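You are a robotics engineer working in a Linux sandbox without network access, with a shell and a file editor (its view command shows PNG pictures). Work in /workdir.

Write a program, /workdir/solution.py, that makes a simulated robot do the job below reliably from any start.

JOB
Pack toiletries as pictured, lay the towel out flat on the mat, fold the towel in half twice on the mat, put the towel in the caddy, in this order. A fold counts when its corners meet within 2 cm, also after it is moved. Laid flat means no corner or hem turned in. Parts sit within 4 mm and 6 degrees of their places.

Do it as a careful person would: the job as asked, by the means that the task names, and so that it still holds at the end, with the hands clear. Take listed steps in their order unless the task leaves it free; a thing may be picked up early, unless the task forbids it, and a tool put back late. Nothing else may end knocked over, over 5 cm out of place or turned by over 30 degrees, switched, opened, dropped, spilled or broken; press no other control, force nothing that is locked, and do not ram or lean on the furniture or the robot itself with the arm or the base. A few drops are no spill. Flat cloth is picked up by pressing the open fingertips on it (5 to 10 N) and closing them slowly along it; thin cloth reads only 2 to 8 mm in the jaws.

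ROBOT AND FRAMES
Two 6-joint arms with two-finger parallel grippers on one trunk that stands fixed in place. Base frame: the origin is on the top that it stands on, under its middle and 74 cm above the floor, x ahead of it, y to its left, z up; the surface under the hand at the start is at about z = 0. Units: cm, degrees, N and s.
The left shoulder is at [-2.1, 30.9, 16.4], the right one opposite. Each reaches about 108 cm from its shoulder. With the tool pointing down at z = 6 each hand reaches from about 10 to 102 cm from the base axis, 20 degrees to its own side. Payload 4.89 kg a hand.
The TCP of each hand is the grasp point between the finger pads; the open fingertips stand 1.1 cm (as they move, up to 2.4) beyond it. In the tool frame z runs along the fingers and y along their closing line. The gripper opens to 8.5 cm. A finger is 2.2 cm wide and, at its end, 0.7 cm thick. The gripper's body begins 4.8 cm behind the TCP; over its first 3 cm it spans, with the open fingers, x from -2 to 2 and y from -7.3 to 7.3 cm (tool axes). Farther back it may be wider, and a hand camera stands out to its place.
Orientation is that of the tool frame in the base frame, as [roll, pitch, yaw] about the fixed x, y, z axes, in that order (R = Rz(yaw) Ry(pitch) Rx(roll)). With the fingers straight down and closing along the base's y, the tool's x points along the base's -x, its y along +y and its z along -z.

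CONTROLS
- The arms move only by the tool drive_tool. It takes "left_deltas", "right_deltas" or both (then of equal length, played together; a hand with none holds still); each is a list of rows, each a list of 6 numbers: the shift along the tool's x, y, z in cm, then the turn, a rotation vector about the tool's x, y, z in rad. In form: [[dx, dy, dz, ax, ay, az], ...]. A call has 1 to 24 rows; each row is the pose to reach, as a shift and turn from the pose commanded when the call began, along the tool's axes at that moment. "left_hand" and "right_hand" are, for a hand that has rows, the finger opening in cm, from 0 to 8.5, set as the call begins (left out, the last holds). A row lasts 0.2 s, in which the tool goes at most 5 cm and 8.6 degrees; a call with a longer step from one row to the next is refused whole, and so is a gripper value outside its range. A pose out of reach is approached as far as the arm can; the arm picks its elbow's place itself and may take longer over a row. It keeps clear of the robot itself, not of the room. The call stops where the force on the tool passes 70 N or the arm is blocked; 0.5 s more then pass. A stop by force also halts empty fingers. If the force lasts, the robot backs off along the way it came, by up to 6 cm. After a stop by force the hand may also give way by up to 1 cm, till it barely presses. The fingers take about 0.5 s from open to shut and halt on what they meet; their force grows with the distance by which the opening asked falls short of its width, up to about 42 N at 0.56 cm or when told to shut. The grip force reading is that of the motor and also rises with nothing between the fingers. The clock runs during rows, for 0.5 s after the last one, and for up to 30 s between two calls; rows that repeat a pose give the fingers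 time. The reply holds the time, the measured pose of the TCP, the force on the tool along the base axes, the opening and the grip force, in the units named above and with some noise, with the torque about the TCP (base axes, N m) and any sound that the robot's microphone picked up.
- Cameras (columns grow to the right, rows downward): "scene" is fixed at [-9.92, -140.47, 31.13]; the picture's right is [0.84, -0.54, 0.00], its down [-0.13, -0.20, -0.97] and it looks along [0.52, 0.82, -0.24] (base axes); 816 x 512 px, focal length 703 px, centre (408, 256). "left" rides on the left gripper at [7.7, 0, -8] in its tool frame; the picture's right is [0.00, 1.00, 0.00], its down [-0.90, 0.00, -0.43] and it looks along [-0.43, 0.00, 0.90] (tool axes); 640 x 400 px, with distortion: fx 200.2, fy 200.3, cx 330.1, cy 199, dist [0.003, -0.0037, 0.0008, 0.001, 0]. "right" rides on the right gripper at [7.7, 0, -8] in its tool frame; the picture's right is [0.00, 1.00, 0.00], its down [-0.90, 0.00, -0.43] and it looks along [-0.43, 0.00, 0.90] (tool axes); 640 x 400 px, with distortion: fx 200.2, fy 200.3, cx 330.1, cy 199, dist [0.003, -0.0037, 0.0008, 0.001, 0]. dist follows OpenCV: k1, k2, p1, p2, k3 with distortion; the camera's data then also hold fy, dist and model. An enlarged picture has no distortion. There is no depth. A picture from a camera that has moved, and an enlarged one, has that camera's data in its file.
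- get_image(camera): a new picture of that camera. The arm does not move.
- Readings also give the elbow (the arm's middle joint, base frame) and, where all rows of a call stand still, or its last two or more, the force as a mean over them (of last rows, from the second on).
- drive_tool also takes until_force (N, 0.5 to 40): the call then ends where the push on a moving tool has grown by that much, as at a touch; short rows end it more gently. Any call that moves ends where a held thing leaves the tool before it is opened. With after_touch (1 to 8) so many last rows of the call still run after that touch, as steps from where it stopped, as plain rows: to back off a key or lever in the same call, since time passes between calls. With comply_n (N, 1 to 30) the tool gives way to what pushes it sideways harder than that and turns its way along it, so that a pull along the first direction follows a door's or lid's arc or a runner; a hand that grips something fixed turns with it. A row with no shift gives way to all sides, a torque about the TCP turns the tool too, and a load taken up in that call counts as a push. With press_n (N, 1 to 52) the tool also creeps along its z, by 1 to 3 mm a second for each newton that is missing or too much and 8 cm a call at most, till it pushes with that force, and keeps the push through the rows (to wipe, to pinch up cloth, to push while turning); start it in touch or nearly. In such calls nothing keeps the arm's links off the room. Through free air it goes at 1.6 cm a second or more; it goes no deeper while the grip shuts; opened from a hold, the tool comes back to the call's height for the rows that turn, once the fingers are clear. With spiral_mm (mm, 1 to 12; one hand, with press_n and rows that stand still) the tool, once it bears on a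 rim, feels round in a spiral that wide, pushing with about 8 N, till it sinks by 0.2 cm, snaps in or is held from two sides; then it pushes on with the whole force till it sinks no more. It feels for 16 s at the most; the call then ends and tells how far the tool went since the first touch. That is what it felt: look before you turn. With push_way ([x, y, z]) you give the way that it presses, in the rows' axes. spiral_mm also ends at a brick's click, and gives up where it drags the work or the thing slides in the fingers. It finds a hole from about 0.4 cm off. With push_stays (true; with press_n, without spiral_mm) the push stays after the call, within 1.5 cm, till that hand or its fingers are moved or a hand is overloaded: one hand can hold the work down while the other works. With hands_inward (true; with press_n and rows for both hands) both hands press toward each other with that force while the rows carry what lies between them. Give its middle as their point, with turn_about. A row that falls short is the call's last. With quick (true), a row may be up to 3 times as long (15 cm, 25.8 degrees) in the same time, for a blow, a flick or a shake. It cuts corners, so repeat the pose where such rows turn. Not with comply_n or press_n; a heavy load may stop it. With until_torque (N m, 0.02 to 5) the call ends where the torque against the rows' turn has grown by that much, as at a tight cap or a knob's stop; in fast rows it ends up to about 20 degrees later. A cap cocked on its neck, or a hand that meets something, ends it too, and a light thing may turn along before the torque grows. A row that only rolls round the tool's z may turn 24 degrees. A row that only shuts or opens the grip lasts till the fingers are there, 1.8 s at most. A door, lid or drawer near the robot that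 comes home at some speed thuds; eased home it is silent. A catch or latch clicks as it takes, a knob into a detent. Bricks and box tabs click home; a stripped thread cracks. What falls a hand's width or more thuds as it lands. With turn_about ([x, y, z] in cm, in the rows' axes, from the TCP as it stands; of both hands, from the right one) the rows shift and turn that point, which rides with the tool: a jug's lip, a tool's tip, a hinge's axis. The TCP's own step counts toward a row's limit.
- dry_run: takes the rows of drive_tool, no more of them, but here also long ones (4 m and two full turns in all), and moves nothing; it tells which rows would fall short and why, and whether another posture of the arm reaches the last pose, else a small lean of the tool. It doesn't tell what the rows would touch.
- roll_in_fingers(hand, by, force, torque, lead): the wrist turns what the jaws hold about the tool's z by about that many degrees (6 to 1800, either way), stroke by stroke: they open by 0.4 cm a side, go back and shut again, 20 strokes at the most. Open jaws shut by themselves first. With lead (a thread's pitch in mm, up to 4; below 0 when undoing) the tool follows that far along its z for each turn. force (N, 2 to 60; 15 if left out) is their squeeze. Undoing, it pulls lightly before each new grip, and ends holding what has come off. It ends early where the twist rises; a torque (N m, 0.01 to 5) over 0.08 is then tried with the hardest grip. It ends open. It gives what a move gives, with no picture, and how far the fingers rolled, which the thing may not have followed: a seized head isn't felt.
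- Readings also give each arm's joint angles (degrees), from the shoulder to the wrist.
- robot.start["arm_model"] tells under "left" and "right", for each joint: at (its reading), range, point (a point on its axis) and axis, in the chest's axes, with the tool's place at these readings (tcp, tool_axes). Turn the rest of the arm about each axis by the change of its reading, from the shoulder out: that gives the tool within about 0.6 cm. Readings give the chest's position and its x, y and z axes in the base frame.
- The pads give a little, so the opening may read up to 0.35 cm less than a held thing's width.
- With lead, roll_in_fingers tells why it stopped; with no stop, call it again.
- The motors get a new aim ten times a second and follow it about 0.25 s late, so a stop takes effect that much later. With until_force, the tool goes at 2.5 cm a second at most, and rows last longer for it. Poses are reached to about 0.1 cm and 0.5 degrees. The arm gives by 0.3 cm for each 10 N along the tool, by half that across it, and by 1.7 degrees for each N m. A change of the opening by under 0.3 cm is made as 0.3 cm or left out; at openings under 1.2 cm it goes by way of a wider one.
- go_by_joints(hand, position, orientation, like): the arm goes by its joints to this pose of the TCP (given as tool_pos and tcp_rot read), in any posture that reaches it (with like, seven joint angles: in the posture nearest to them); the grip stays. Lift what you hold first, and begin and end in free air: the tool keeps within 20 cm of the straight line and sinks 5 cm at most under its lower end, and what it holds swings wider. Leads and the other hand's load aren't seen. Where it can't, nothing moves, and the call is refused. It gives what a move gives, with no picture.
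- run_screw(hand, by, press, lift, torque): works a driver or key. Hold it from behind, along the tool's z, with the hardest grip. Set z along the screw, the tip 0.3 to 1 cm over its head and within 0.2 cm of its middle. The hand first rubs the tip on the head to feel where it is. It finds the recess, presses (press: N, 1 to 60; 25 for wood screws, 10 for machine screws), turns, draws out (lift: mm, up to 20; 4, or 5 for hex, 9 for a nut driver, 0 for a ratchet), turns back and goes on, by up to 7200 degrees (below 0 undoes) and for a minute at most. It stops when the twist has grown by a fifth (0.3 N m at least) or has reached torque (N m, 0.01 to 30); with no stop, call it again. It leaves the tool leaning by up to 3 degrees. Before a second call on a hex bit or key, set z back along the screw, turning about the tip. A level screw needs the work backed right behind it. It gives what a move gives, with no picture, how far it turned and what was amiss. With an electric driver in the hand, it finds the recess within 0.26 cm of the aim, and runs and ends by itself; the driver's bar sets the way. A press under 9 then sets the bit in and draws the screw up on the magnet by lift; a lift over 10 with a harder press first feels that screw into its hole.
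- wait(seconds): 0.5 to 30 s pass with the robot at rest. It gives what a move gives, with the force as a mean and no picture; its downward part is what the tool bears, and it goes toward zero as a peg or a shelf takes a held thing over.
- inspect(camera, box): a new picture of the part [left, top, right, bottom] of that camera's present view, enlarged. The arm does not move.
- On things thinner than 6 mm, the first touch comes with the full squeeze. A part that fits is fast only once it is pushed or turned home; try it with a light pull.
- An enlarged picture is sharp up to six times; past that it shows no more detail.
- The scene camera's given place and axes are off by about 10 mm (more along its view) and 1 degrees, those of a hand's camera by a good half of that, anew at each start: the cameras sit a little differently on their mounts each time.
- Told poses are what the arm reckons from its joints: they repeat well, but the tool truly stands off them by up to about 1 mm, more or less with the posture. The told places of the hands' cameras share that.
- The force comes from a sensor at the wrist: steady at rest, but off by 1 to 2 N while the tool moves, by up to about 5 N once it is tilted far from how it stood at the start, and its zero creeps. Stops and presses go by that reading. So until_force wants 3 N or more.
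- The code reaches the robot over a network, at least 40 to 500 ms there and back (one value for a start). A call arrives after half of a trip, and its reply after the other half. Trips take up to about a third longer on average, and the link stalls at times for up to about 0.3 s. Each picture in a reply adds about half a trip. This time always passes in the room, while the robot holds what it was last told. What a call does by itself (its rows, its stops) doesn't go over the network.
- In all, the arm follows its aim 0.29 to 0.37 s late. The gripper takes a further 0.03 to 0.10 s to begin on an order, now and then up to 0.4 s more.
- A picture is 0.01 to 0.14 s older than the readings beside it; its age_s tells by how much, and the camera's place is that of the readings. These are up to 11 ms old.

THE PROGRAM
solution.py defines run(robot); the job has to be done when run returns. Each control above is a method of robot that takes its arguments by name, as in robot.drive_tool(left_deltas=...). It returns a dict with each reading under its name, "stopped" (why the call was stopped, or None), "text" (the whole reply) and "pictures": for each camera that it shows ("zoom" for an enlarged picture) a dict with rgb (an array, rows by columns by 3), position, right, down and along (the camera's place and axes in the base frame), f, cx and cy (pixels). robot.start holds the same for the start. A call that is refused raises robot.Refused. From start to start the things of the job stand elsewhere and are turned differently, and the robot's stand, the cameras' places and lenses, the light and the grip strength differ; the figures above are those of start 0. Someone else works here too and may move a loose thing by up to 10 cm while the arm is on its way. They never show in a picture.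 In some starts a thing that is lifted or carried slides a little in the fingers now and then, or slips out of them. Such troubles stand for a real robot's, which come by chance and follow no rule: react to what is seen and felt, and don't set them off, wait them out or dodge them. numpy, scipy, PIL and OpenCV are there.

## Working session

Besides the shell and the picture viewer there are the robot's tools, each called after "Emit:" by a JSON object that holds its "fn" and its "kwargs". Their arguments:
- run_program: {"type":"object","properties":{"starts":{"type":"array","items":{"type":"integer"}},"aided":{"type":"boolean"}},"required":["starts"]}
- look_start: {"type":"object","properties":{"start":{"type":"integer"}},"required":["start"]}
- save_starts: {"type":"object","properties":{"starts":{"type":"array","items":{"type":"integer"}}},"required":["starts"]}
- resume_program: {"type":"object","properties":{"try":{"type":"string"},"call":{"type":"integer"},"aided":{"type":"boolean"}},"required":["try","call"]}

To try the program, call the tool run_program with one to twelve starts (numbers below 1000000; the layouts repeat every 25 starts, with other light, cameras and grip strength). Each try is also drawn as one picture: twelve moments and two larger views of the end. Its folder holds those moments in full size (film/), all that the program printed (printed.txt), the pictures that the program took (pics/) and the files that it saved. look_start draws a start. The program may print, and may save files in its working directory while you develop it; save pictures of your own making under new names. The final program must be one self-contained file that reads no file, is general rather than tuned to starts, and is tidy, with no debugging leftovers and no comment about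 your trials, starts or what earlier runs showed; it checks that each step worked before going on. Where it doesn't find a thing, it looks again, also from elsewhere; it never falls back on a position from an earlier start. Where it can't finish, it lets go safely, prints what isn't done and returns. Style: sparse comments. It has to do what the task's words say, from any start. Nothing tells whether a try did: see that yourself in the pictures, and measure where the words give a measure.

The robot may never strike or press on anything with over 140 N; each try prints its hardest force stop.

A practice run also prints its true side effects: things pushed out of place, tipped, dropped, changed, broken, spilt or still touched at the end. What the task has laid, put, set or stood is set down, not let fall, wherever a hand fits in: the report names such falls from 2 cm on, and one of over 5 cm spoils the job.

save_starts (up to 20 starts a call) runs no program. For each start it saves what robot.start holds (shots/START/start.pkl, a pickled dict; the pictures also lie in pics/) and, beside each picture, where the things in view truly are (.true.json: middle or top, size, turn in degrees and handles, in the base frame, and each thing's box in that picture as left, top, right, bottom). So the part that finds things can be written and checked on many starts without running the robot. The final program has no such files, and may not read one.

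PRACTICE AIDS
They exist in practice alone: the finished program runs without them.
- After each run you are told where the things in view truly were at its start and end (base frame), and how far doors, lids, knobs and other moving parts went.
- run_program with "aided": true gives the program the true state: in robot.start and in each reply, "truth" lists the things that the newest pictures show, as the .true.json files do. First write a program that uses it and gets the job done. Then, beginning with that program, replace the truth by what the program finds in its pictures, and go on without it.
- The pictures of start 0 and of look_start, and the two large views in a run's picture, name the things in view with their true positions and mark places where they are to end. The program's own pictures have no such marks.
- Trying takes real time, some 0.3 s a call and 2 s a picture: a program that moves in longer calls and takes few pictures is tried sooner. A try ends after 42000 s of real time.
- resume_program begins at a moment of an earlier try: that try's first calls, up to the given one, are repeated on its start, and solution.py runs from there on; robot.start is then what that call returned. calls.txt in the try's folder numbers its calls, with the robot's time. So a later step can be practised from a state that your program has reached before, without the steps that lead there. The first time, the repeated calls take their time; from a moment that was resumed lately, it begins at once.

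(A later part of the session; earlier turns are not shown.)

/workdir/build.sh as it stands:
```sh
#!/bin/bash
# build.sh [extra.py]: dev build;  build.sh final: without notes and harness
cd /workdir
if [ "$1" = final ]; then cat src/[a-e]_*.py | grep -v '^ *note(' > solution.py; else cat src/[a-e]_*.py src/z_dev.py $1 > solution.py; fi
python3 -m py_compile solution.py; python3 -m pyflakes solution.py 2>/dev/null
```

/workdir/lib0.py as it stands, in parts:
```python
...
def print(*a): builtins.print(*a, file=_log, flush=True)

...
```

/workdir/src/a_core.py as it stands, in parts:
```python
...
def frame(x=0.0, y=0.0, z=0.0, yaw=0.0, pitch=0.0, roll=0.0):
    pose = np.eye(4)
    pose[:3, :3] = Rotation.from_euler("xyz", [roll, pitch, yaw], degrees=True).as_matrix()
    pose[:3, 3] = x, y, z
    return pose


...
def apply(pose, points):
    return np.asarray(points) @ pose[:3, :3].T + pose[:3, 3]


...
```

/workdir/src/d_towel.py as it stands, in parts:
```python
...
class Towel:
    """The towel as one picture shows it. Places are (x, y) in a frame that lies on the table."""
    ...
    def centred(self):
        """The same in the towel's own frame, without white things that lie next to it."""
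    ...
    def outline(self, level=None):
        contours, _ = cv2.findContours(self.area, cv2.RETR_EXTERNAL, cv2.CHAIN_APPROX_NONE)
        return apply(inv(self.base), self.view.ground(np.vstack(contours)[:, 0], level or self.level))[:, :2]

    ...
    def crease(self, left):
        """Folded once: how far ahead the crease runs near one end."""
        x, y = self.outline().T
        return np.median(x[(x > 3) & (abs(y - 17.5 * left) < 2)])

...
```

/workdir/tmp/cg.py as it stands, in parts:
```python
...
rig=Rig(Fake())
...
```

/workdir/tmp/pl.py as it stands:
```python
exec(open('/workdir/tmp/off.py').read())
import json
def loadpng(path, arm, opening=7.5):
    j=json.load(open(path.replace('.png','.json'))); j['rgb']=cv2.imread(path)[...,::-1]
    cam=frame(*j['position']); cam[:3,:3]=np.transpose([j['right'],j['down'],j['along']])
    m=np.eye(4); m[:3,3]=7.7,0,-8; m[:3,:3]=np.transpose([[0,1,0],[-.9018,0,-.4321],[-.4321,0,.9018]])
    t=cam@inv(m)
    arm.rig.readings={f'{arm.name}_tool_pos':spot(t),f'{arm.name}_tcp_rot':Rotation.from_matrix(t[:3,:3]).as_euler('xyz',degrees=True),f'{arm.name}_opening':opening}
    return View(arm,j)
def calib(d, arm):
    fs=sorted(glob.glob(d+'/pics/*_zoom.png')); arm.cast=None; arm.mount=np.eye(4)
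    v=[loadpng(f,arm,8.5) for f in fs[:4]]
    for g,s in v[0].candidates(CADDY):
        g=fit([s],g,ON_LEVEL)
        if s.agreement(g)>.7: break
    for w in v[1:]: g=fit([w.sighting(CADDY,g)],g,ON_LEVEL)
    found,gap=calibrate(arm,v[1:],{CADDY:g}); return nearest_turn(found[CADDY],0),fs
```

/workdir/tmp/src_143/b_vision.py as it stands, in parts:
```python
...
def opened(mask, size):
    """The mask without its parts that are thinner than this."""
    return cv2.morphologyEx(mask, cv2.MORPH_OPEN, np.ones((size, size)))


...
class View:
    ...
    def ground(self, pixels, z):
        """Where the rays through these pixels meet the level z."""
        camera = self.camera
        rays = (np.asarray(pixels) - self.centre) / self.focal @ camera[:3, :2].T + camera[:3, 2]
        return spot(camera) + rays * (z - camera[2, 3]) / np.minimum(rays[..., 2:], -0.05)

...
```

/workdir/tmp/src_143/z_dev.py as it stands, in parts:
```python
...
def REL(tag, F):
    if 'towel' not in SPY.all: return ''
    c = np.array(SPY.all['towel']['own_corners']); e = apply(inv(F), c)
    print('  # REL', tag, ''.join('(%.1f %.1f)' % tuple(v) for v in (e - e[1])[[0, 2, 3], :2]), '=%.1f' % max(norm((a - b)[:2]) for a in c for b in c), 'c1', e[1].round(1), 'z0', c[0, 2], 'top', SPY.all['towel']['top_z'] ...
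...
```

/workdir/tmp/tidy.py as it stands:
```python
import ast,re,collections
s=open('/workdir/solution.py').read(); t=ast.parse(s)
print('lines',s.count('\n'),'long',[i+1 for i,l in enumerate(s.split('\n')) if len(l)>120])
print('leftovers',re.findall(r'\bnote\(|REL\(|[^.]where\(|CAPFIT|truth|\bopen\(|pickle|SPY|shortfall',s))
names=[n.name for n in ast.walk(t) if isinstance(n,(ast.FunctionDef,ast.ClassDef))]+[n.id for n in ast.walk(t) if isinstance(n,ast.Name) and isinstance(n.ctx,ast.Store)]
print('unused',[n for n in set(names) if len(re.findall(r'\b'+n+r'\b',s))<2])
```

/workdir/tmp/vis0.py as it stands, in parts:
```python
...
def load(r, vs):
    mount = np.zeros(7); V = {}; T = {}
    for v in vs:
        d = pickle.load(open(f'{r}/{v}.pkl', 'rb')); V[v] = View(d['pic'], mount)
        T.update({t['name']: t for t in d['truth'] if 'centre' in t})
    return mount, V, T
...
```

```bash
cd /workdir && cut -c1-170 runs/155_start707/log.txt
```

```text
1 press_home r t=207.4 p=[49.1, -48.95, 14.57] r=[-179.8, 0.2, 90.5] F=[0.1, 0.1, -0.5] o=0.0 g=25.1 {'right_hand': 0.0}  
      = caddy [36.3, -43.6, 1.6] -89.0 0
      = soap dish [49.0, -39.6, 1.3] -89.0 0
      = pink soap [49.0, -39.6, 2.0] -89.0 0
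      = travel shampoo [49.1, -49.0, 5.1] -89.0 0
      = soap dish lid [49.0, -39.6, 2.6] -89.0 0
      = shampoo cap [49.2, -49.1, 9.7] 85.0 0
      = towel [[23.5, 52.1, 1.0], [22.3, 8.1, 0.4], [49.8, 6.3, 0.4], [50.6, 49.8, 0.5]] 1.0 1.0
      = caddy leaflet [64.6, -32.0, 13.3] -90.0 0
      = white toiletry tray [36.6, -22.5, 0.6] -95.0 0
      = mosquito trap [47.0, 54.5, 6.8] -90.0 0
      = emergency lantern [47.3, 66.4, 7.5] -90.0 0
2 press_home r t=208.9 p=[49.19, -49.03, 14.6] r=[-179.8, 0.2, 90.5] F=[-0.4, 0.1, -0.4] o=0.0 g=24.3   
3 press_home r t=211.2 p=[49.17, -49.01, 12.95] r=[180.0, -0.2, 91.0] F=[-0.6, 0.6, 1.3] o=0.0 g=21.9 {'until_force': 5} STOP row 9 (right hand): touch 
  # top [ 0.02 -0.01  0.17]
4 press_home r t=212.8 p=[49.22, -49.02, 12.92] r=[179.8, -0.1, 91.0] F=[-3.0, 1.0, 17.4] o=0.0 g=21.7 {'press_n': 20}  
      = soap dish [49.0, -39.6, 1.2] -89.0 0
      = travel shampoo [49.2, -49.1, 5.0] -89.0 0
      = shampoo cap [49.2, -49.1, 9.6] 85.0 0
  # push [ 0.07 -0.02  0.14]
5 press_home r t=214.3 p=[49.29, -49.03, 12.91] r=[179.7, 0.0, 90.9] F=[-5.4, 2.6, 34.8] o=0.0 g=21.8 {'press_n': 35}  
      = travel shampoo [49.2, -49.1, 5.0] -89.0 1
      = shampoo cap [49.3, -49.1, 9.6] 85.0 1
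  # push [ 0.14 -0.03  0.13]
6 press_home r t=215.8 p=[49.31, -49.06, 12.88] r=[179.4, 0.0, 91.0] F=[-6.4, 5.0, 52.1] o=0.0 g=22.1 {'press_n': 52}  
      = soap dish [49.1, -39.6, 1.2] -89.0 0
      = soap dish lid [49.1, -39.6, 2.6] -89.0 0
  # push [ 0.16 -0.06  0.1 ]
7 press_home r t=217.3 p=[49.32, -49.07, 12.88] r=[179.5, 0.1, 90.9] F=[-7.4, 3.4, 51.6] o=0.0 g=21.8 {'press_n': 52}  
  # push [ 0.17 -0.07  0.1 ]
8 rise r t=218.9 p=[49.18, -48.99, 14.79] r=[179.9, -0.2, 91.0] F=[-0.1, 0.3, -0.6] o=0.0 g=25.1   
      = soap dish [49.1, -39.6, 1.3] -89.0 0
      = travel shampoo [49.2, -49.1, 5.1] -89.0 0
      = shampoo cap [49.2, -49.1, 9.7] 85.0 0
  # home True
w009_dev_run_r
```

```bash
cd /workdir && ./build.sh final; python3 tmp/tidy.py; wc -l solution.py; cp solution.py tmp/final_156.py; awk 'length>120' solution.py | wc -l; grep -n "note\|open(\|pickle\|truth" solution.py
```

```text
lines 1435 long []
leftovers ['gwhere(', 'gwhere(']
unused []
1435 solution.py
0
605:        """Finds the caddy, calibrates the hand's camera on it and notes where the parts stand."""
```

Emit:
{"fn": "run_program", "kwargs": {"starts": [800,801,802,803,804,805,806,807,808,809,810,811]}}

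```text
start 800: the program ran to its end; ended at 469 s after 233 calls; force stops 0; side effects: none; picture: runs/156_start800/film.png
truly, at the start (base frame, cm): caddy middle [29.4, -91.4, 1.6], turned -90.0 degrees; soap dish middle [29.2, -68.5, 1.3], turned -92.0 degrees; pink soap middle [37.7, -68.8, 1.6], turned -87.0 degrees; travel shampoo middle [43.5, -77.0, 5.1], turned -2.0 degrees; soap dish lid middle [46.0, -69.0, 1.5], turned -92.0 degrees; shampoo cap middle [32.5, -76.7, 1.3], turned 88.0 degrees; towel middle [33.1, -20.3, 0.4], its own corners [[21.3, 3.8, 0.3], [17.3, -40.1, 0.5], [44.6, -43.6, 0.4], [48.3, -0.3, 0.3]], 100% lying open; mat top [38.5, -33.0, 0.2], turned -90.0 degrees; caddy top [24.7, -91.4, 0.4], turned -90.0 degrees; mosquito trap middle [47.0, 4.5, 6.8], turned -90.0 degrees; emergency lantern middle [47.3, 16.4, 7.5], turned -90.0 degrees; wifi router middle [48.1, 27.8, 7.3], turned -90.0 degrees; white toiletry tray middle [37.7, -71.3, 0.6], turned -92.0 degrees; green lead middle [32.0, 13.8, 0.2]
truly, at the end (base frame, cm): caddy middle [29.4, -91.5, 1.6], turned -90.0 degrees; soap dish middle [42.2, -87.8, 1.3], turned -90.0 degrees; travel shampoo middle [42.1, -97.4, 5.1], turned -90.0 degrees; soap dish lid middle [42.2, -87.8, 2.6], turned -90.0 degrees; shampoo cap middle [42.1, -97.4, 9.5], turned 79.0 degrees; towel middle [24.7, -92.1, 1.6], its own corners [[15.7, -84.5, 2.3], [15.8, -85.0, 0.7], [15.6, -84.6, 1.3], [13.9, -85.1, 1.4]], 27% lying open; mat top [38.5, -33.0, 0.2], turned -90.0 degrees; caddy top [24.7, -91.5, 0.4], turned -90.0 degrees; charging chart middle [63.9, 39.0, 18.7], turned -90.0 degrees; wifi router middle [48.1, 27.8, 7.3], turned -90.0 degrees; caddy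 leaflet middle [64.6, -82.0, 13.3], turned -90.0 degrees; green small plug middle [34.2, 28.5, 0.5], turned 0.0 degrees; green wide plug middle [29.8, 28.7, 0.5], turned 0.0 degrees; yellow small plug middle [24.7, 24.2, 0.6], turned 0.0 degrees; emergency lantern middle [47.3, 16.4, 7.5], turned -90.0 degrees; yellow wide plug middle [20.3, 24.2, 0.5], turned 0.0 degrees

start 801: the program ran to its end; ended at 498 s after 224 calls; force stops 0; side effects: none; picture: runs/156_start801/film.png
truly, at the start (base frame, cm): caddy middle [33.5, -93.0, 1.6], turned -91.0 degrees; soap dish middle [27.1, -69.8, 1.3], turned -86.0 degrees; pink soap middle [35.5, -69.3, 1.6], turned -81.0 degrees; travel shampoo middle [42.0, -77.0, 5.1], turned 4.0 degrees; soap dish lid middle [43.8, -68.8, 1.5], turned -86.0 degrees; shampoo cap middle [31.0, -77.7, 1.3], turned 94.0 degrees; towel middle [33.3, -21.4, 0.4], its own corners [[19.5, 1.7, 0.7], [19.1, -42.4, 0.4], [46.7, -43.8, 0.4], [46.9, -0.2, 0.3]], 100% lying open; mat top [38.5, -33.0, 0.2], turned -90.0 degrees; caddy top [28.8, -92.9, 0.4], turned -91.0 degrees; mosquito trap middle [47.0, 4.5, 6.8], turned -90.0 degrees; emergency lantern middle [47.3, 16.4, 7.5], turned -90.0 degrees; green lead middle [32.0, 13.8, 0.2]; white toiletry tray middle [35.7, -71.8, 0.6], turned -86.0 degrees; wifi router middle [48.1, 27.8, 7.3], turned -90.0 degrees; yellow lead middle [22.5, 10.3, 0.2]; green small plug middle [34.2, 28.5, 0.5], turned 0.0 degrees
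truly, at the end (base frame, cm): caddy middle [33.6, -93.1, 1.6], turned -92.0 degrees; soap dish middle [46.5, -89.6, 1.3], turned -92.0 degrees; travel shampoo middle [46.2, -99.2, 5.1], turned -92.0 degrees; soap dish lid middle [46.5, -89.6, 2.6], turned -92.0 degrees; shampoo cap middle [46.2, -99.2, 9.5], turned 92.0 degrees; towel middle [28.9, -94.3, 1.6], its own corners [[20.2, -86.5, 2.6], [19.4, -87.4, 0.7], [18.7, -86.9, 1.3], [19.3, -86.7, 2.0]], 28% lying open; mat top [38.5, -33.0, 0.2], turned -90.0 degrees; caddy top [28.9, -93.0, 0.4], turned -92.0 degrees; charging chart middle [63.9, 39.0, 18.7], turned -90.0 degrees; battery pack middle [47.1, 61.2, 6.9], turned -90.0 degrees; caddy leaflet middle [63.8, -81.8, 13.3], turned -92.0 degrees; wifi router middle [48.1, 27.8, 7.3], turned -90.0 degrees; green small plug middle [34.2, 28.5, 0.5], turned 0.0 degrees; green wide plug middle [29.8, 28.7, 0.5], turned 0.0 degrees; yellow small plug middle [24.7, 24.2, 0.6], turned 0.0 degrees; emergency lantern middle [47.3, 16.4, 7.5], turned -90.0 degrees

start 802: the program ran to its end; ended at 472 s after 230 calls; force stops 0; side effects: none; picture: runs/156_start802/film.png
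truly, at the start (base frame, cm): caddy middle [32.3, -62.6, 1.6], turned -88.0 degrees; soap dish middle [29.7, -39.4, 1.3], turned -90.0 degrees; pink soap middle [38.2, -39.4, 1.6], turned -85.0 degrees; travel shampoo middle [44.2, -47.5, 5.1], turned 0.0 degrees; soap dish lid middle [46.5, -39.4, 1.5], turned -90.0 degrees; shampoo cap middle [33.2, -47.5, 1.3], turned 90.0 degrees; towel middle [38.0, 10.5, 0.4], its own corners [[29.3, 35.7, 0.7], [20.0, -7.4, 0.4], [46.8, -14.0, 0.4], [54.9, 29.1, 1.0]], 100% lying open; mat top [38.5, -3.0, 0.2], turned -90.0 degrees; caddy top [27.7, -62.7, 0.4], turned -88.0 degrees; mosquito trap middle [46.2, 35.5, 6.9], turned -87.0 degrees
truly, at the end (base frame, cm): caddy middle [32.4, -62.6, 1.6], turned -88.0 degrees; soap dish middle [45.0, -58.3, 1.3], turned -88.0 degrees; pink soap middle [45.0, -58.4, 2.0], turned -88.0 degrees; travel shampoo middle [45.3, -67.8, 5.1], turned -88.0 degrees; soap dish lid middle [45.0, -58.3, 2.6], turned -88.0 degrees; shampoo cap middle [45.3, -67.8, 9.5], turned 92.0 degrees; towel middle [27.1, -63.6, 1.6], its own corners [[17.2, -56.7, 2.5], [17.4, -57.3, 0.7], [16.9, -56.9, 1.3], [16.5, -57.1, 1.8]], 27% lying open; mat top [38.5, -3.0, 0.2], turned -90.0 degrees; caddy top [27.7, -62.8, 0.4], turned -88.0 degrees; emergency lantern middle [47.3, 46.4, 7.5], turned -90.0 degrees; mosquito trap middle [46.3, 34.9, 6.8], turned -84.0 degrees; wifi router middle [48.1, 57.8, 7.3], turned -90.0 degrees; green lead middle [32.0, 43.8, 0.2]; caddy leaflet middle [64.6, -52.0, 13.3], turned -90.0 degrees; green small plug middle [34.2, 58.5, 0.5], turned 0.0 degrees; yellow small plug middle [24.7, 54.2, 0.6], turned 0.0 degrees

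start 803: the program ran to its end; ended at 495 s after 221 calls; force stops 0; side effects: none; picture: runs/156_start803/film.png
truly, at the start (base frame, cm): caddy middle [36.1, -41.2, 1.6], turned -90.0 degrees; soap dish middle [32.0, -18.7, 1.3], turned -90.0 degrees; pink soap middle [40.5, -18.7, 1.6], turned -85.0 degrees; travel shampoo middle [46.5, -26.8, 5.1], turned 0.0 degrees; soap dish lid middle [48.8, -18.7, 1.5], turned -90.0 degrees; shampoo cap middle [35.5, -26.8, 1.3], turned 90.0 degrees; towel middle [37.9, 29.8, 0.4], its own corners [[21.8, 51.1, 1.0], [26.3, 7.3, 0.4], [53.8, 9.3, 0.4], [48.1, 50.4, 0.3]], 100% lying open; mat top [38.5, 17.0, 0.2], turned -90.0 degrees; caddy top [31.4, -41.2, 0.4], turned -90.0 degrees; caddy leaflet middle [64.6, -32.0, 13.3], turned -90.0 degrees; white toiletry tray middle [40.5, -21.2, 0.6], turned -90.0 degrees; mosquito trap middle [46.6, 55.4, 6.9], turned -94.0 degrees
truly, at the end (base frame, cm): caddy middle [36.1, -41.3, 1.6], turned -90.0 degrees; soap dish middle [48.9, -37.4, 1.3], turned -90.0 degrees; pink soap middle [48.8, -37.3, 2.0], turned -90.0 degrees; travel shampoo middle [48.9, -46.9, 5.1], turned -90.0 degrees; soap dish lid middle [48.9, -37.4, 2.6], turned -90.0 degrees; shampoo cap middle [48.9, -46.9, 9.5], turned 90.0 degrees; towel middle [31.7, -41.8, 1.7], its own corners [[21.8, -34.8, 2.2], [22.1, -35.1, 0.7], [21.9, -34.8, 1.3], [21.4, -35.3, 1.8]], 27% lying open; mat top [38.5, 17.0, 0.2], turned -90.0 degrees; caddy top [31.4, -41.3, 0.4], turned -90.0 degrees; emergency lantern middle [47.3, 66.4, 7.5], turned -90.0 degrees; mosquito trap middle [46.6, 55.2, 6.8], turned -94.0 degrees; caddy leaflet middle [64.6, -32.0, 13.3], turned -90.0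 degrees; green lead middle [32.0, 63.8, 0.2]; yellow lead middle [22.5, 60.3, 0.2]; charging chart middle [63.9, 89.0, 18.7], turned -90.0 degrees; white toiletry tray middle [40.5, -21.2, 0.6], turned -90.0 degrees

start 804: the program ran to its end; ended at 526 s after 219 calls; force stops 0; side effects: none; picture: runs/156_start804/film.png
truly, at the start (base frame, cm): caddy middle [35.3, -51.2, 1.6], turned -92.0 degrees; soap dish middle [31.5, -28.5, 1.3], turned -90.0 degrees; pink soap middle [40.0, -28.5, 1.6], turned -85.0 degrees; travel shampoo middle [46.0, -36.6, 5.1], turned 0.0 degrees; soap dish lid middle [48.3, -28.5, 1.5], turned -90.0 degrees; shampoo cap middle [35.0, -36.6, 1.3], turned 90.0 degrees; towel middle [33.2, 20.2, 0.4], its own corners [[20.4, 43.8, 0.5], [18.2, -0.3, 0.4], [45.7, -2.5, 0.4], [47.0, 40.6, 0.1]], 100% lying open; mat top [38.5, 7.0, 0.2], turned -90.0 degrees; caddy top [30.6, -51.0, 0.4], turned -92.0 degrees; caddy leaflet middle [64.6, -42.0, 13.3], turned -90.0 degrees; white toiletry tray middle [40.0, -31.0, 0.6], turned -90.0 degrees
truly, at the end (base frame, cm): caddy middle [35.3, -51.2, 1.6], turned -92.0 degrees; soap dish middle [48.2, -47.8, 1.3], turned -92.0 degrees; pink soap middle [48.1, -47.9, 2.0], turned -92.0 degrees; travel shampoo middle [47.8, -57.4, 5.1], turned -92.0 degrees; soap dish lid middle [48.2, -47.8, 2.6], turned -92.0 degrees; shampoo cap middle [47.8, -57.4, 9.5], turned 90.0 degrees; towel middle [30.4, -51.6, 1.6], its own corners [[21.5, -44.1, 2.4], [21.2, -44.3, 0.7], [20.6, -44.1, 1.3], [20.7, -44.2, 1.9]], 27% lying open; mat top [38.5, 7.0, 0.2], turned -90.0 degrees; caddy top [30.6, -51.1, 0.4], turned -92.0 degrees; emergency lantern middle [47.3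, 56.4, 7.5], turned -90.0 degrees; wifi router middle [48.1, 67.8, 7.3], turned -90.0 degrees; mosquito trap middle [46.8, 44.5, 6.8], turned -91.0 degrees; caddy leaflet middle [64.6, -42.0, 13.3], turned -90.0 degrees; green lead middle [32.0, 53.8, 0.2]; yellow lead middle [22.5, 50.3, 0.2]; charging chart middle [63.8, 79.0, 18.7], turned -90.0 degrees

start 805: the program ran to its end; ended at 431 s after 210 calls; force stops 0; side effects: none; picture: runs/156_start805/film.png
truly, at the start (base frame, cm): caddy middle [36.5, -41.8, 1.6], turned -90.0 degrees; soap dish middle [31.5, -18.5, 1.3], turned -90.0 degrees; pink soap middle [40.0, -18.5, 1.6], turned -85.0 degrees; travel shampoo middle [46.0, -26.6, 5.1], turned 0.0 degrees; soap dish lid middle [48.3, -18.5, 1.5], turned -90.0 degrees; shampoo cap middle [35.0, -26.6, 1.3], turned 90.0 degrees; towel middle [32.9, 29.8, 0.4], its own corners [[20.5, 53.7, 0.5], [17.4, 9.7, 0.5], [44.8, 6.7, 0.4], [47.3, 49.9, 0.4]], 100% lying open; mat top [38.5, 17.0, 0.2], turned -90.0 degrees; caddy top [31.8, -41.8, 0.4], turned -90.0 degrees; caddy leaflet middle [64.7, -31.9, 13.3], turned -90.0 degrees; white toiletry tray middle [40.0, -21.0, 0.6], turned -90.0 degrees; mosquito trap middle [47.0, 54.5, 6.8], turned -90.0 degrees
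truly, at the end (base frame, cm): caddy middle [36.5, -41.9, 1.6], turned -90.0 degrees; soap dish middle [49.3, -38.0, 1.3], turned -90.0 degrees; pink soap middle [49.3, -38.1, 2.0], turned -90.0 degrees; travel shampoo middle [49.3, -47.6, 5.1], turned -90.0 degrees; soap dish lid middle [49.3, -38.0, 2.6], turned -90.0 degrees; shampoo cap middle [49.3, -47.6, 9.5], turned 90.0 degrees; towel middle [32.1, -42.5, 1.6], its own corners [[22.6, -35.5, 2.8], [22.4, -35.7, 0.7], [22.2, -35.2, 1.5], [21.6, -35.6, 2.1]], 27% lying open; mat top [38.5, 17.0, 0.2], turned -90.0 degrees; caddy top [31.8, -41.9, 0.4], turned -90.0 degrees; emergency lantern middle [47.3, 66.4, 7.5], turned -90.0 degrees; wifi router middle [48.1, 77.8, 7.3], turned -90.0 degrees; mosquito trap middle [47.0, 54.5, 6.8], turned -90.0 degrees; caddy leaflet middle [64.7, -31.9, 13.3], turned -90.0 degrees; green lead middle [32.0, 63.8, 0.2]; green small plug middle [34.2, 78.5, 0.5], turned 0.0 degrees; yellow lead middle [22.5, 60.3, 0.2]

start 806: the program ran to its end; ended at 493 s after 215 calls; force stops 0; side effects: none; picture: runs/156_start806/film.png
truly, at the start (base frame, cm): caddy middle [34.5, -92.2, 1.6], turned -89.0 degrees; soap dish middle [30.7, -69.4, 1.3], turned -89.0 degrees; pink soap middle [39.2, -69.3, 1.6], turned -84.0 degrees; travel shampoo middle [45.3, -77.4, 5.1], turned 1.0 degrees; soap dish lid middle [47.5, -69.3, 1.5], turned -89.0 degrees; shampoo cap middle [34.3, -77.5, 1.3], turned 91.0 degrees; towel middle [34.6, -21.3, 0.4], its own corners [[21.6, 2.2, 1.0], [19.6, -41.8, 0.4], [47.1, -44.2, 0.4], [49.1, -0.2, 0.3]], 100% lying open; mat top [38.5, -33.0, 0.2], turned -90.0 degrees; caddy top [29.8, -92.3, 0.4], turned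 -89.0 degrees; mosquito trap middle [47.0, 4.5, 6.8], turned -90.0 degrees; emergency lantern middle [47.3, 16.4, 7.5], turned -90.0 degrees; green lead middle [32.0, 13.8, 0.2]; white toiletry tray middle [39.2, -71.8, 0.6], turned -89.0 degrees; yellow lead middle [22.5, 10.3, 0.2]; wifi router middle [48.1, 27.8, 7.3], turned -90.0 degrees; yellow small plug middle [24.7, 24.2, 0.6], turned 0.0 degrees
truly, at the end (base frame, cm): caddy middle [34.6, -92.3, 1.6], turned -90.0 degrees; soap dish middle [47.4, -88.4, 1.3], turned -90.0 degrees; pink soap middle [47.3, -88.5, 2.0], turned -89.0 degrees; travel shampoo middle [47.4, -98.0, 5.1], turned -90.0 degrees; soap dish lid middle [47.4, -88.4, 2.6], turned -90.0 degrees; shampoo cap middle [47.4, -98.0, 9.5], turned 91.0 degrees; towel middle [29.6, -93.2, 1.6], its own corners [[20.1, -86.2, 2.4], [19.8, -86.2, 0.7], [19.4, -86.1, 1.3], [19.3, -87.3, 1.8]], 27% lying open; mat top [38.5, -33.0, 0.2], turned -90.0 degrees; caddy top [29.9, -92.4, 0.4], turned -90.0 degrees; charging chart middle [63.9, 39.0, 18.7], turned -90.0 degrees; battery pack middle [47.1, 61.2, 6.9], turned -90.0 degrees; caddy leaflet middle [64.6, -82.0, 13.3], turned -90.0 degrees; wifi router middle [48.1, 27.8, 7.3], turned -90.0 degrees; green small plug middle [34.2, 28.5, 0.5], turned 0.0 degrees; green wide plug middle [29.8, 28.7, 0.5], turned 0.0 degrees; yellow small plug middle [24.7, 24.2, 0.6], turned 0.0 degrees

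start 807: the program ran to its end; ended at 455 s after 211 calls; force stops 0; side effects: none; picture: runs/156_start807/film.png
truly, at the start (base frame, cm): caddy middle [36.3, -43.6, 1.6], turned -89.0 degrees; soap dish middle [28.3, -19.3, 1.3], turned -95.0 degrees; pink soap middle [36.8, -20.0, 1.6], turned -90.0 degrees; travel shampoo middle [42.1, -28.5, 5.1], turned -5.0 degrees; soap dish lid middle [45.0, -20.6, 1.5], turned -95.0 degrees; shampoo cap middle [31.1, -27.6, 1.3], turned 85.0 degrees; towel middle [36.8, 28.9, 0.4], its own corners [[23.5, 52.1, 1.0], [22.3, 8.1, 0.4], [49.8, 6.3, 0.4], [50.6, 49.8, 0.5]], 100% lying open; mat top [38.5, 17.0, 0.2], turned -90.0 degrees; caddy top [31.6, -43.6, 0.4], turned -89.0 degrees; caddy leaflet middle [64.6, -32.0, 13.3], turned -90.0 degrees; white toiletry tray middle [36.6, -22.5, 0.6], turned -95.0 degrees
truly, at the end (base frame, cm): caddy middle [36.3, -43.6, 1.6], turned -89.0 degrees; soap dish middle [49.0, -39.6, 1.3], turned -89.0 degrees; pink soap middle [49.1, -39.6, 2.0], turned -89.0 degrees; travel shampoo middle [49.2, -49.2, 5.1], turned -89.0 degrees; soap dish lid middle [49.0, -39.6, 2.6], turned -89.0 degrees; shampoo cap middle [49.2, -49.2, 9.5], turned 86.0 degrees; towel middle [31.4, -44.3, 1.6], its own corners [[21.7, -37.4, 2.4], [21.4, -38.3, 0.7], [21.0, -37.7, 1.2], [21.0, -37.6, 1.8]], 28% lying open; mat top [38.5, 17.0, 0.2], turned -90.0 degrees; caddy top [31.6, -43.6, 0.4], turned -89.0 degrees; emergency lantern middle [47.3, 66.4, 7.5], turned -90.0 degrees; light switch rocker middle [73.5, -65.0, 45.3], turned to 7.0 degrees (shut -7.0, open 7.0); mosquito trap middle [47.0, 54.5, 6.8], turned -90.0 degrees; wifi router middle [48.1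, 77.8, 7.3], turned -90.0 degrees; green lead middle [32.0, 63.8, 0.2]; caddy leaflet middle [64.6, -32.0, 13.3], turned -90.0 degrees; yellow small plug middle [24.7, 74.2, 0.6], turned 0.0 degrees
truly, parts that move: light switch rocker turns from -7 (shut) to 7 (open) degrees: 7 at the start, 7 to 7 on the way, 7 at the end

start 808: the program ran to its end; ended at 493 s after 225 calls; force stops 0; side effects: none; picture: runs/156_start808/film.png
truly, at the start (base frame, cm): caddy middle [31.1, -61.9, 1.6], turned -94.0 degrees; soap dish middle [31.5, -38.5, 1.3], turned -90.0 degrees; pink soap middle [40.0, -38.5, 1.6], turned -85.0 degrees; travel shampoo middle [46.0, -46.6, 5.1], turned 0.0 degrees; soap dish lid middle [48.3, -38.5, 1.5], turned -90.0 degrees; shampoo cap middle [35.0, -46.6, 1.3], turned 90.0 degrees; towel middle [37.8, 10.8, 0.5], its own corners [[23.0, 33.2, 1.0], [25.0, -10.7, 0.4], [52.3, -10.6, 0.4], [48.9, 29.9, 1.5]], 99% lying open; mat top [38.5, -3.0, 0.2], turned -90.0 degrees; caddy top [26.4, -61.5, 0.4], turned -94.0 degrees; white toiletry tray middle [40.0, -41.0, 0.6], turned -90.0 degrees
truly, at the end (base frame, cm): caddy middle [31.1, -61.9, 1.6], turned -94.0 degrees; soap dish middle [44.1, -59.1, 1.3], turned -94.0 degrees; pink soap middle [44.0, -59.1, 2.0], turned -94.0 degrees; travel shampoo middle [43.3, -68.6, 5.1], turned -94.0 degrees; soap dish lid middle [44.1, -59.1, 2.6], turned -94.0 degrees; shampoo cap middle [43.3, -68.6, 9.5], turned 86.0 degrees; towel middle [26.6, -61.9, 1.7], its own corners [[17.0, -54.6, 2.4], [17.3, -54.4, 0.7], [16.9, -54.2, 1.4], [16.5, -55.2, 2.0]], 27% lying open; mat top [38.5, -3.0, 0.2], turned -90.0 degrees; caddy top [26.4, -61.6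, 0.4], turned -94.0 degrees; emergency lantern middle [47.3, 46.4, 7.5], turned -90.0 degrees; wifi router middle [48.1, 57.8, 7.3], turned -90.0 degrees; mosquito trap middle [47.0, 34.5, 6.8], turned -90.0 degrees; green lead middle [32.0, 43.8, 0.2]; green small plug middle [34.2, 58.5, 0.5], turned 0.0 degrees; green wide plug middle [29.8, 58.7, 0.5], turned 0.0 degrees; caddy leaflet middle [64.6, -52.0, 13.3], turned -90.0 degrees

start 809: the program ran to its end; ended at 581 s after 252 calls; force stops 0; side effects: none; picture: runs/156_start809/film.png
truly, at the start (base frame, cm): caddy middle [33.3, -92.8, 1.6], turned -93.0 degrees; soap dish middle [28.5, -68.5, 1.3], turned -91.0 degrees; pink soap middle [37.0, -68.7, 1.6], turned -86.0 degrees; travel shampoo middle [42.8, -77.0, 5.1], turned -1.0 degrees; soap dish lid middle [45.3, -68.9, 1.5], turned -91.0 degrees; shampoo cap middle [31.8, -76.7, 1.3], turned 89.0 degrees; towel middle [42.1, -21.4, 0.4], its own corners [[27.9, 1.2, 0.3], [28.6, -43.0, 0.4], [56.2, -43.2, 0.4], [54.9, 0.8, 0.8]], 100% lying open; mat top [38.5, -33.0, 0.2], turned -90.0 degrees; caddy top [28.6, -92.5, 0.4], turned -93.0 degrees; mosquito trap middle [46.7, 4.6, 6.8], turned -93.0 degrees; emergency lantern middle [47.3, 16.4, 7.5], turned -90.0 degrees; wifi router middle [48.1, 27.8, 7.3], turned -90.0 degrees; green lead middle [32.0, 13.8, 0.2]; white toiletry tray middle [36.9, -71.2, 0.6], turned -91.0 degrees; charging chart middle [63.9, 39.0, 18.7], turned -90.0 degrees
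truly, at the end (base frame, cm): caddy middle [33.4, -92.9, 1.6], turned -94.0 degrees; soap dish middle [46.4, -89.9, 1.3], turned -94.0 degrees; travel shampoo middle [45.7, -99.5, 5.1], turned -94.0 degrees; soap dish lid middle [46.4, -89.9, 2.6], turned -94.0 degrees; shampoo cap middle [45.7, -99.5, 9.5], turned 85.0 degrees; towel middle [28.8, -93.7, 1.6], its own corners [[19.9, -85.7, 2.4], [19.3, -86.6, 0.7], [18.8, -86.4, 1.3], [19.1, -86.3, 1.9]], 28% lying open; mat top [38.5, -33.0, 0.2], turned -90.0 degrees; caddy top [28.7, -92.6, 0.4], turned -94.0 degrees; charging chart middle [63.9, 39.0, 18.7], turned -90.0 degrees; battery pack middle [47.1, 61.2, 6.9], turned -90.0 degrees; wifi router middle [48.1, 27.8, 7.3], turned -90.0 degrees; caddy leaflet middle [64.3, -81.9, 13.3], turned -90.0 degrees; green small plug middle [34.2, 28.5, 0.5], turned 0.0 degrees; green wide plug middle [29.8, 28.6, 0.5], turned 0.0 degrees; yellow small plug middle [24.7, 24.2, 0.6], turned 0.0 degrees; emergency lantern middle [47.3, 16.4, 7.5], turned -90.0 degrees

start 810: the program ran to its end; ended at 465 s after 216 calls; force stops 0; side effects: none; picture: runs/156_start810/film.png
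truly, at the start (base frame, cm): caddy middle [33.9, -93.4, 1.6], turned -89.0 degrees; soap dish middle [32.1, -69.2, 1.3], turned -90.0 degrees; pink soap middle [40.6, -69.3, 1.6], turned -85.0 degrees; travel shampoo middle [46.6, -77.4, 5.1], turned 0.0 degrees; soap dish lid middle [48.9, -69.3, 1.5], turned -90.0 degrees; shampoo cap middle [35.6, -77.4, 1.3], turned 90.0 degrees; towel middle [31.8, -20.9, 0.4], its own corners [[19.0, 2.7, 0.6], [16.7, -41.3, 0.4], [44.2, -43.8, 0.4], [46.3, -0.2, 0.3]], 100% lying open; mat top [38.5, -33.0, 0.2], turned -90.0 degrees; caddy top [29.2, -93.5, 0.4], turned -89.0 degrees; mosquito trap middle [47.0, 4.5, 6.8], turned -90.0 degrees; emergency lantern middle [47.3, 16.4, 7.5], turned -90.0 degrees; green lead middle [32.0, 13.8, 0.2]; wifi router middle [48.1, 27.8, 7.3], turned -90.0 degrees; yellow lead middle [22.5, 10.3, 0.2]; green small plug middle [34.2, 28.5, 0.5], turned 0.0 degrees; white toiletry tray middle [40.6, -71.8, 0.6], turned -90.0 degrees
truly, at the end (base frame, cm): caddy middle [33.9, -93.5, 1.6], turned -89.0 degrees; soap dish middle [46.7, -89.5, 1.3], turned -89.0 degrees; travel shampoo middle [46.8, -99.1, 5.1], turned -89.0 degrees; soap dish lid middle [46.7, -89.5, 2.6], turned -89.0 degrees; shampoo cap middle [46.8, -99.1, 9.5], turned 90.0 degrees; towel middle [29.4, -94.0, 1.6], its own corners [[19.4, -87.2, 2.5], [19.7, -87.3, 0.7], [18.8, -87.2, 1.4], [18.8, -88.0, 1.9]], 26% lying open; mat top [38.5, -33.0, 0.2], turned -90.0 degrees; caddy top [29.2, -93.5, 0.4], turned -89.0 degrees; charging chart middle [63.9, 39.0, 18.7], turned -90.0 degrees; caddy leaflet middle [64.6, -82.0, 13.3], turned -90.0 degrees; wifi router middle [48.1, 27.8, 7.3], turned -90.0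 degrees; green small plug middle [34.2, 28.5, 0.5], turned 0.0 degrees; green wide plug middle [29.8, 28.7, 0.5], turned 0.0 degrees; emergency lantern middle [47.3, 16.4, 7.5], turned -90.0 degrees; white toiletry tray middle [40.6, -71.8, 0.6], turned -90.0 degrees

start 811: the program ran to its end; ended at 464 s after 216 calls; force stops 0; side effects: none; picture: runs/156_start811/film.png
truly, at the start (base frame, cm): caddy middle [36.2, -41.9, 1.6], turned -91.0 degrees; soap dish middle [31.5, -18.5, 1.3], turned -90.0 degrees; pink soap middle [40.0, -18.5, 1.6], turned -85.0 degrees; travel shampoo middle [46.0, -26.6, 5.1], turned 0.0 degrees; soap dish lid middle [48.3, -18.5, 1.5], turned -90.0 degrees; shampoo cap middle [35.0, -26.6, 1.3], turned 90.0 degrees; towel middle [39.2, 30.2, 0.4], its own corners [[28.7, 53.8, 0.6], [22.9, 10.6, 0.4], [50.3, 7.0, 0.4], [54.8, 50.3, 0.9]], 100% lying open; mat top [38.5, 17.0, 0.2], turned -90.0 degrees; caddy top [31.5, -41.9, 0.4], turned -91.0 degrees; caddy leaflet middle [64.6, -32.0, 13.3], turned -90.0 degrees; white toiletry tray middle [40.0, -21.0, 0.6], turned -90.0 degrees; mosquito trap middle [47.1, 55.1, 6.9], turned -90.0 degrees
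truly, at the end (base frame, cm): caddy middle [36.4, -42.0, 1.6], turned -91.0 degrees; soap dish middle [49.2, -38.4, 1.3], turned -91.0 degrees; pink soap middle [49.3, -38.6, 2.0], turned -92.0 degrees; travel shampoo middle [49.0, -48.0, 5.1], turned -91.0 degrees; soap dish lid middle [49.2, -38.4, 2.6], turned -91.0 degrees; shampoo cap middle [49.0, -48.0, 9.5], turned 89.0 degrees; towel middle [31.9, -42.1, 1.7], its own corners [[21.9, -35.4, 2.3], [22.3, -35.2, 0.7], [22.0, -35.2, 1.3], [21.5, -35.6, 1.7]], 26% lying open; mat top [38.5, 17.0, 0.2], turned -90.0 degrees; caddy top [31.7, -41.9, 0.4], turned -91.0 degrees; mosquito trap middle [47.0, 54.7, 6.8], turned -89.0 degrees; caddy leaflet middle [64.6, -32.0, 13.3], turned -90.0 degrees; green lead middle [32.0, 63.8, 0.2]; charging chart middle [63.8, 89.0, 18.7], turned -90.0 degrees; white toiletry tray middle [40.0, -21.0, 0.6], turned -90.0 degrees
```

```bash
cd /workdir && cat runs/156_*/printed.txt | head; cat tmp/cs.py; python3 tmp/cs.py 156
```

```text
# cs.py RUN: the open end in the caddy from above, 1 cm grid through the teal crease-side corner
exec(open('/workdir/tmp/pl.py').read())
rig=Rig(Fake()); ims=[]
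for d in sorted(glob.glob('runs/%s_*'%sys.argv[1])):
    _,fs=calib(d,rig.right); v=loadpng(fs[-3],rig.right); t=Towel(v,frame(30,v.told[1,3],0,-90)).centred()
    te=apply(inv(t.base),v.ground(np.argwhere(opened(t.stripes,3))[:,::-1],2.0))[:,:2]; tc=te[np.argmax(te@(1,-1))]+(.08,-.12)
    g=np.stack(np.meshgrid(np.arange(1.5,-15.5,-.04),np.arange(-3,2.5,.04),[1.05]),-1)[:,:,0]+(*tc,0)
    im=np.stack([v.sample(v.rgb[...,c],apply(t.base,g)) for c in (2,1,0)],-1).astype(np.uint8).copy()
    for r in (25,50): cv2.circle(im,(37,75),r,(0,0,255),1)
    cv2.putText(im,d[-3:],(380,14),0,.5,(0,255,255),1); ims.append(im)
while len(ims)%3: ims.append(ims[0]*0)
cv2.imwrite('tmp/m.jpg',np.vstack([np.hstack(ims[i:i+3]) for i in range(0,len(ims),3)]))
```

View /workdir/tmp/m.jpg

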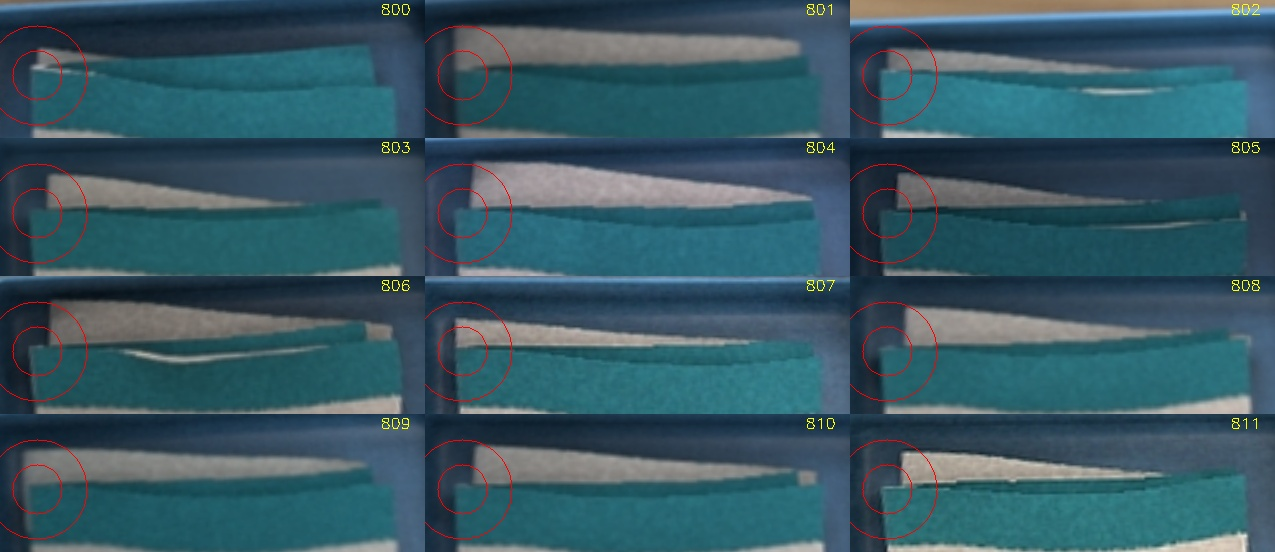

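```bash
cd /workdir && cat > tmp/sc.py <<'EOF'
# scissor analysis in the once-folded towel's frame
exec(open('/workdir/tmp/cg.py').read().split("f=lambda")[0])
import re
f=lambda v:'(%5.1f %5.1f)'%tuple(v[:2])
def cor(p,s):
    p=p*(1,-s); c=p[np.argmax(p@(1,-1))]
    near=p[(p[:,0]>c[0]-1.0)&(p[:,0]<c[0]-.2)&(p[:,1]<c[1]+1.5)]; side=p[(p[:,1]<c[1]+.9)&(p[:,0]>c[0]-1)]
    return np.array([side[:,0].max(),near[:,1].min() if len(near) else c[1]])*(1,-s)
R=[]
for run in sys.argv[1:]:
  for d in sorted(glob.glob('runs/%s_*'%run)):
    L=open(d+'/log.txt').read().split('\n'); ov={}
    for i,l in enumerate(L):
        if l.startswith('w') and '_overview_' in l:
            m=re.search('STAGE (flat|once|twice)',L[i+3])
            if m: ov[m.group(1)]=l
    if 'twice' not in ov: continue
    arm=rig.left if ov['once'].endswith('l') else rig.right
    def get(k):
        v=load(f'{d}/{ov[k]}.pkl',arm); T=Towel(v,frame(30,v.told[1,3]-4,0,0)).centred()
        return v,T,np.array([x for x in v.d['truth'] if x['name']=='towel'][0]['own_corners'])
    v,T0,c00=get('flat')
    v,T,c=get('once'); B=T.base; B=B@frame(yaw=-np.degrees((T.crease(1)-T.crease(-1))/35)); T.base=B
    c=apply(inv(B),c)[:,:2]; o=T.outline(1.2); ml,mr=cor(o,1),cor(o,-1); c00=apply(inv(B),c00)[:,:2]
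    v,T2,c2=get('twice'); T2.base=B; c2=apply(inv(B),c2)[:,:2]
    te=apply(inv(B),v.ground(np.argwhere(opened(T2.stripes,3))[:,::-1],2.1))[:,:2]
    up,lo=cor(te,-1),cor(T2.outline(1.2),-1)
    R.append(np.vstack([c00,c,ml,mr,c2,up,lo]))
R=np.array(R); print(len(R))
for n,m,s in zip('f0 f1 f2 f3 c0 c1 c2 c3 ml mr C0 C1 C2 C3 up lo'.split(),R.mean(0),R.std(0)): print(n,f(m),f(s))
EOF
python3 tmp/sc.py 154 148
```

```text
24
f0 ( -8.4  22.8) (  0.9   0.3)
f1 ( -8.7 -21.0) (  0.2   0.2)
f2 ( 18.5 -22.2) (  0.2   0.6)
f3 ( 18.8  21.0) (  0.9   0.5)
c0 ( -6.5  22.9) (  0.2   0.2)
c1 ( -6.7 -21.1) (  0.2   0.2)
c2 ( -6.9 -21.7) (  0.2   0.2)
c3 ( -7.0  21.7) (  0.2   0.3)
ml (  6.8  21.9) (  0.1   0.3)
mr (  6.8 -22.4) (  0.1   0.2)
C0 ( -6.7 -18.5) (  0.3   0.3)
C1 ( -6.7 -18.7) (  0.2   0.2)
C2 ( -6.9 -19.3) (  0.3   0.3)
C3 ( -6.4 -19.7) (  0.3   0.4)
up (  6.8 -18.6) (  0.3   0.4)
lo (  7.0 -19.8) (  0.3   0.3)
```

```bash
cd /workdir && cat > tmp/st2.py <<'EOF'
import glob,re,sys,numpy as np
for run in sys.argv[1:]:
  for d in sorted(glob.glob('runs/%s_*'%run)):
    L=open(d+'/log.txt').read(); out=[]
    for m in re.finditer(r'# REL (\w+) ?([\d.]*) \((\S+) (\S+)\)\((\S+) (\S+)\)\((\S+) (\S+)\) =\S+ c1 \[(.*?)\] z0 (\S+) top (\S+)',L):
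        g=m.groups(); out.append('%s%s %4s %4s %4s'%(g[0][0],g[1][:4] if g[0]=='pinched' else '',g[3],g[5],g[7])+(' t'+g[10] if g[0]=='seen' and not out else ''))
    m=re.search(r'STAGE stow \[(.*?)\]',L)
    print(d[5:].replace('start',''),' | '.join(out), m and m.group(1).split()[:2])
EOF
python3 tmp/st2.py 141 148 154
```

```text
141_300  None
141_309  None
141_311  None
141_314  None
141_319  None
141_322  None
141_323  None
141_324  None
141_405  None
141_410  None
148_714 s  0.2 -0.7 -1.3 t3.3 | p1.04  0.3 -0.7 -1.2 | l  0.4 -0.6 -1.0 | l  0.0 -0.3 -1.0 | s -0.1 -0.2 -1.1 | s -0.0 -0.2 -1.0 ['-49.54', '8.72']
148_715 s  0.2 -0.5 -0.8 t3.4 | p0.89  0.5 -0.4 -0.6 | l  0.5 -0.5 -0.6 | l -0.3 -0.9 -0.8 | s -0.4 -0.8 -1.0 | s -0.2 -0.7 -0.9 ['-51.63', '7.67']
148_716 s  0.3 -0.1 -0.7 t3.5 | p1.36  0.4 -0.2 -0.7 | l  0.5 -0.1 -0.5 | l -0.3 -0.2 -0.7 | s -0.4 -0.2 -0.8 | s -0.3 -0.2 -0.8 ['-50.17', '4.06']
148_717 s -0.1 -0.5 -0.8 t3.4 | p0.89  0.1 -0.5 -0.8 | l  0.2 -0.5 -0.7 | l -0.7 -0.4 -0.9 | s -0.6 -0.4 -0.8 | s -0.6 -0.4 -0.8 ['-50.', '2.81']
148_718 s -1.1 -0.8 -2.1 t3.4 | p0.92 -0.7 -0.7 -2.0 | l -0.4 -0.6 -1.6 | l -0.9 -0.5 -1.8 | s -1.1 -0.5 -2.0 | s -1.0 -0.5 -2.0 ['-51.41', '6.49']
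148_720 s  0.3 -0.8 -0.8 t3.5 | p0.81  0.6 -0.7 -0.7 | l  0.5 -0.7 -0.6 | l  0.0 -0.8 -0.7 | s -0.3 -0.7 -1.0 | s -0.2 -0.7 -0.9 | s -0.1 -0.7 -0.9 ['-51.57', '9.23']
148_721 s -0.1 -0.4 -0.9 t3.4 | p1.25  0.2 -0.4 -0.8 | l  0.4 -0.3 -0.6 | l -0.5 -0.7 -1.0 | s -0.4 -0.3 -1.0 | s -0.4 -0.5 -1.0 ['-50.94', '9.7']
148_722 s  0.1 -0.5 -0.9 t3.4 | p0.8  0.3 -0.6 -0.9 | l  0.4 -0.4 -0.7 | l -0.3 -0.3 -0.9 | s -0.1 -0.2 -0.9 | s -0.1 -0.3 -0.9 ['-50.05', '7.81']
148_725 s  0.3 -0.5 -1.2 t3.6 | p0.81  0.5 -0.5 -1.1 | l  0.4 -0.6 -1.1 | l -0.1 -0.3 -1.3 | s  0.0 -0.2 -1.4 | s  0.1 -0.2 -1.3 | s  0.1 -0.2 -1.3 ['-50.23', '10.82']
148_726 s  0.4 -0.8 -0.7 t3.6 | p0.84  0.9 -0.8 -0.4 | l  1.2 -0.7 -0.2 | l  1.4 -0.7  0.1 | s  1.3 -0.3  0.1 | s  1.3 -0.6  0.1 | s  1.4 -0.5  0.2 ['-51.52', '5.81']
148_727 s  0.5 -0.4 -0.5 t3.5 | p0.84  0.9 -0.4 -0.2 | l  0.8 -0.4 -0.2 | l  0.3 -0.5 -0.2 | s  0.1 -0.6 -0.5 | s  0.3 -0.6 -0.4 ['-50.59', '9.69']
148_728 s -0.1 -0.4 -1.3 t3.5 | s  0.0 -0.4 -1.2 | p0.88  0.1 -0.4 -1.3 | l  0.1 -0.4 -1.1 | l -0.5 -0.1 -1.5 | s -0.5 -0.1 -1.6 | s -0.5 -0.2 -1.6 ['-50.23', '4.76']
154_700 s  0.4 -0.7 -0.5 t3.4 | p0.84  0.7 -0.6 -0.4 | l  0.5 -0.7 -0.3 | l -0.2 -0.9 -0.6 | s -0.0 -0.6 -0.6 | s -0.0 -0.7 -0.6 | s -0.0 -0.8 -0.6 ['-50.42', '10.74']
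154_701 s  0.1 -0.5 -0.9 t3.2 | p1.24  0.3 -0.5 -0.8 | l  0.2 -0.5 -0.7 | l -0.2 -0.5 -0.8 | s -0.1 -0.3 -0.8 | s -0.1 -0.3 -0.8 ['-51.28', '6.16']
154_702 s  0.3 -0.7 -1.2 t3.7 | p0.88  0.4 -0.6 -1.1 | l  0.5 -0.6 -1.0 | l  0.1 -0.4 -0.9 | s  0.1  0.0 -1.0 | s -0.0 -0.2 -1.1 ['-50.07', '10.8']
154_703 s  0.3 -0.4 -0.9 t3.4 | s  0.3 -0.5 -0.9 | p0.96  0.4 -0.5 -0.9 | l  0.6 -0.3 -0.6 | l -0.2 -0.2 -0.8 | s -0.3 -0.2 -0.8 | s -0.3 -0.2 -0.9 ['-50.59', '5.19']
154_704 s -0.2 -0.9 -1.6 t3.3 | p0.85  0.1 -0.8 -1.5 | l -0.0 -0.8 -1.4 | l -0.7 -0.8 -1.7 | s -0.9 -0.7 -1.8 | s -0.8 -0.8 -1.8 ['-49.22', '3.66']
154_706 s  0.2 -0.6 -0.8 t3.1 | p1.12  0.3 -0.6 -0.7 | l  0.4 -0.5 -0.5 | l -0.4 -0.5 -0.6 | s -0.3 -0.3 -0.5 | s -0.2 -0.3 -0.5 ['-50.31', '6.9']
154_707 s  0.2 -0.6 -0.9 t3.3 | p0.86  0.4 -0.5 -0.7 | l  0.4 -0.5 -0.6 | l -0.2 -0.5 -0.8 | s -0.3 -0.2 -0.8 | s -0.3 -0.5 -0.9 ['-51.52', '5.06']
154_710 s  0.1 -0.6 -1.4 t3.3 | p0.81  0.4 -0.6 -1.4 | l  0.4 -0.6 -1.3 | l -0.2 -0.5 -1.4 | s -0.4 -0.3 -1.6 | s -0.3 -0.5 -1.6 ['-51.81', '6.56']
154_713 s  0.4 -0.4 -1.0 t3.5 | p0.86  0.4 -0.5 -1.0 | l  0.3 -0.4 -0.8 | l -0.1 -0.3 -1.1 | s -0.3 -0.2 -1.3 | s -0.2 -0.2 -1.2 ['-51.4', '10.3']
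154_719 s  0.3 -0.6 -1.1 t3.1 | s  0.2 -0.7 -1.2 | p0.87  0.5 -0.6 -1.0 | l  0.3 -0.6 -0.9 | l -0.2 -0.6 -1.1 | s -0.2 -0.4 -1.0 | s -0.1 -0.5 -1.1 ['-51.39', '1.13']
154_723 s -0.1 -0.7 -1.2 t3.1 | p1.47 -0.1 -0.7 -1.2 | l  0.2 -0.5 -0.9 | l -0.5 -0.5 -1.1 | s -0.5 -0.5 -1.1 | s -0.5 -0.5 -1.2 ['-51.24', '4.12']
154_724 s  0.5 -0.4 -0.5 t3.6 | p0.97  0.9 -0.4 -0.3 | l  0.9 -0.3 -0.1 | l -0.1 -0.7 -0.4 | s -0.1 -0.5 -0.5 | s -0.1 -0.6 -0.5 ['-51.14', '3.28']
```

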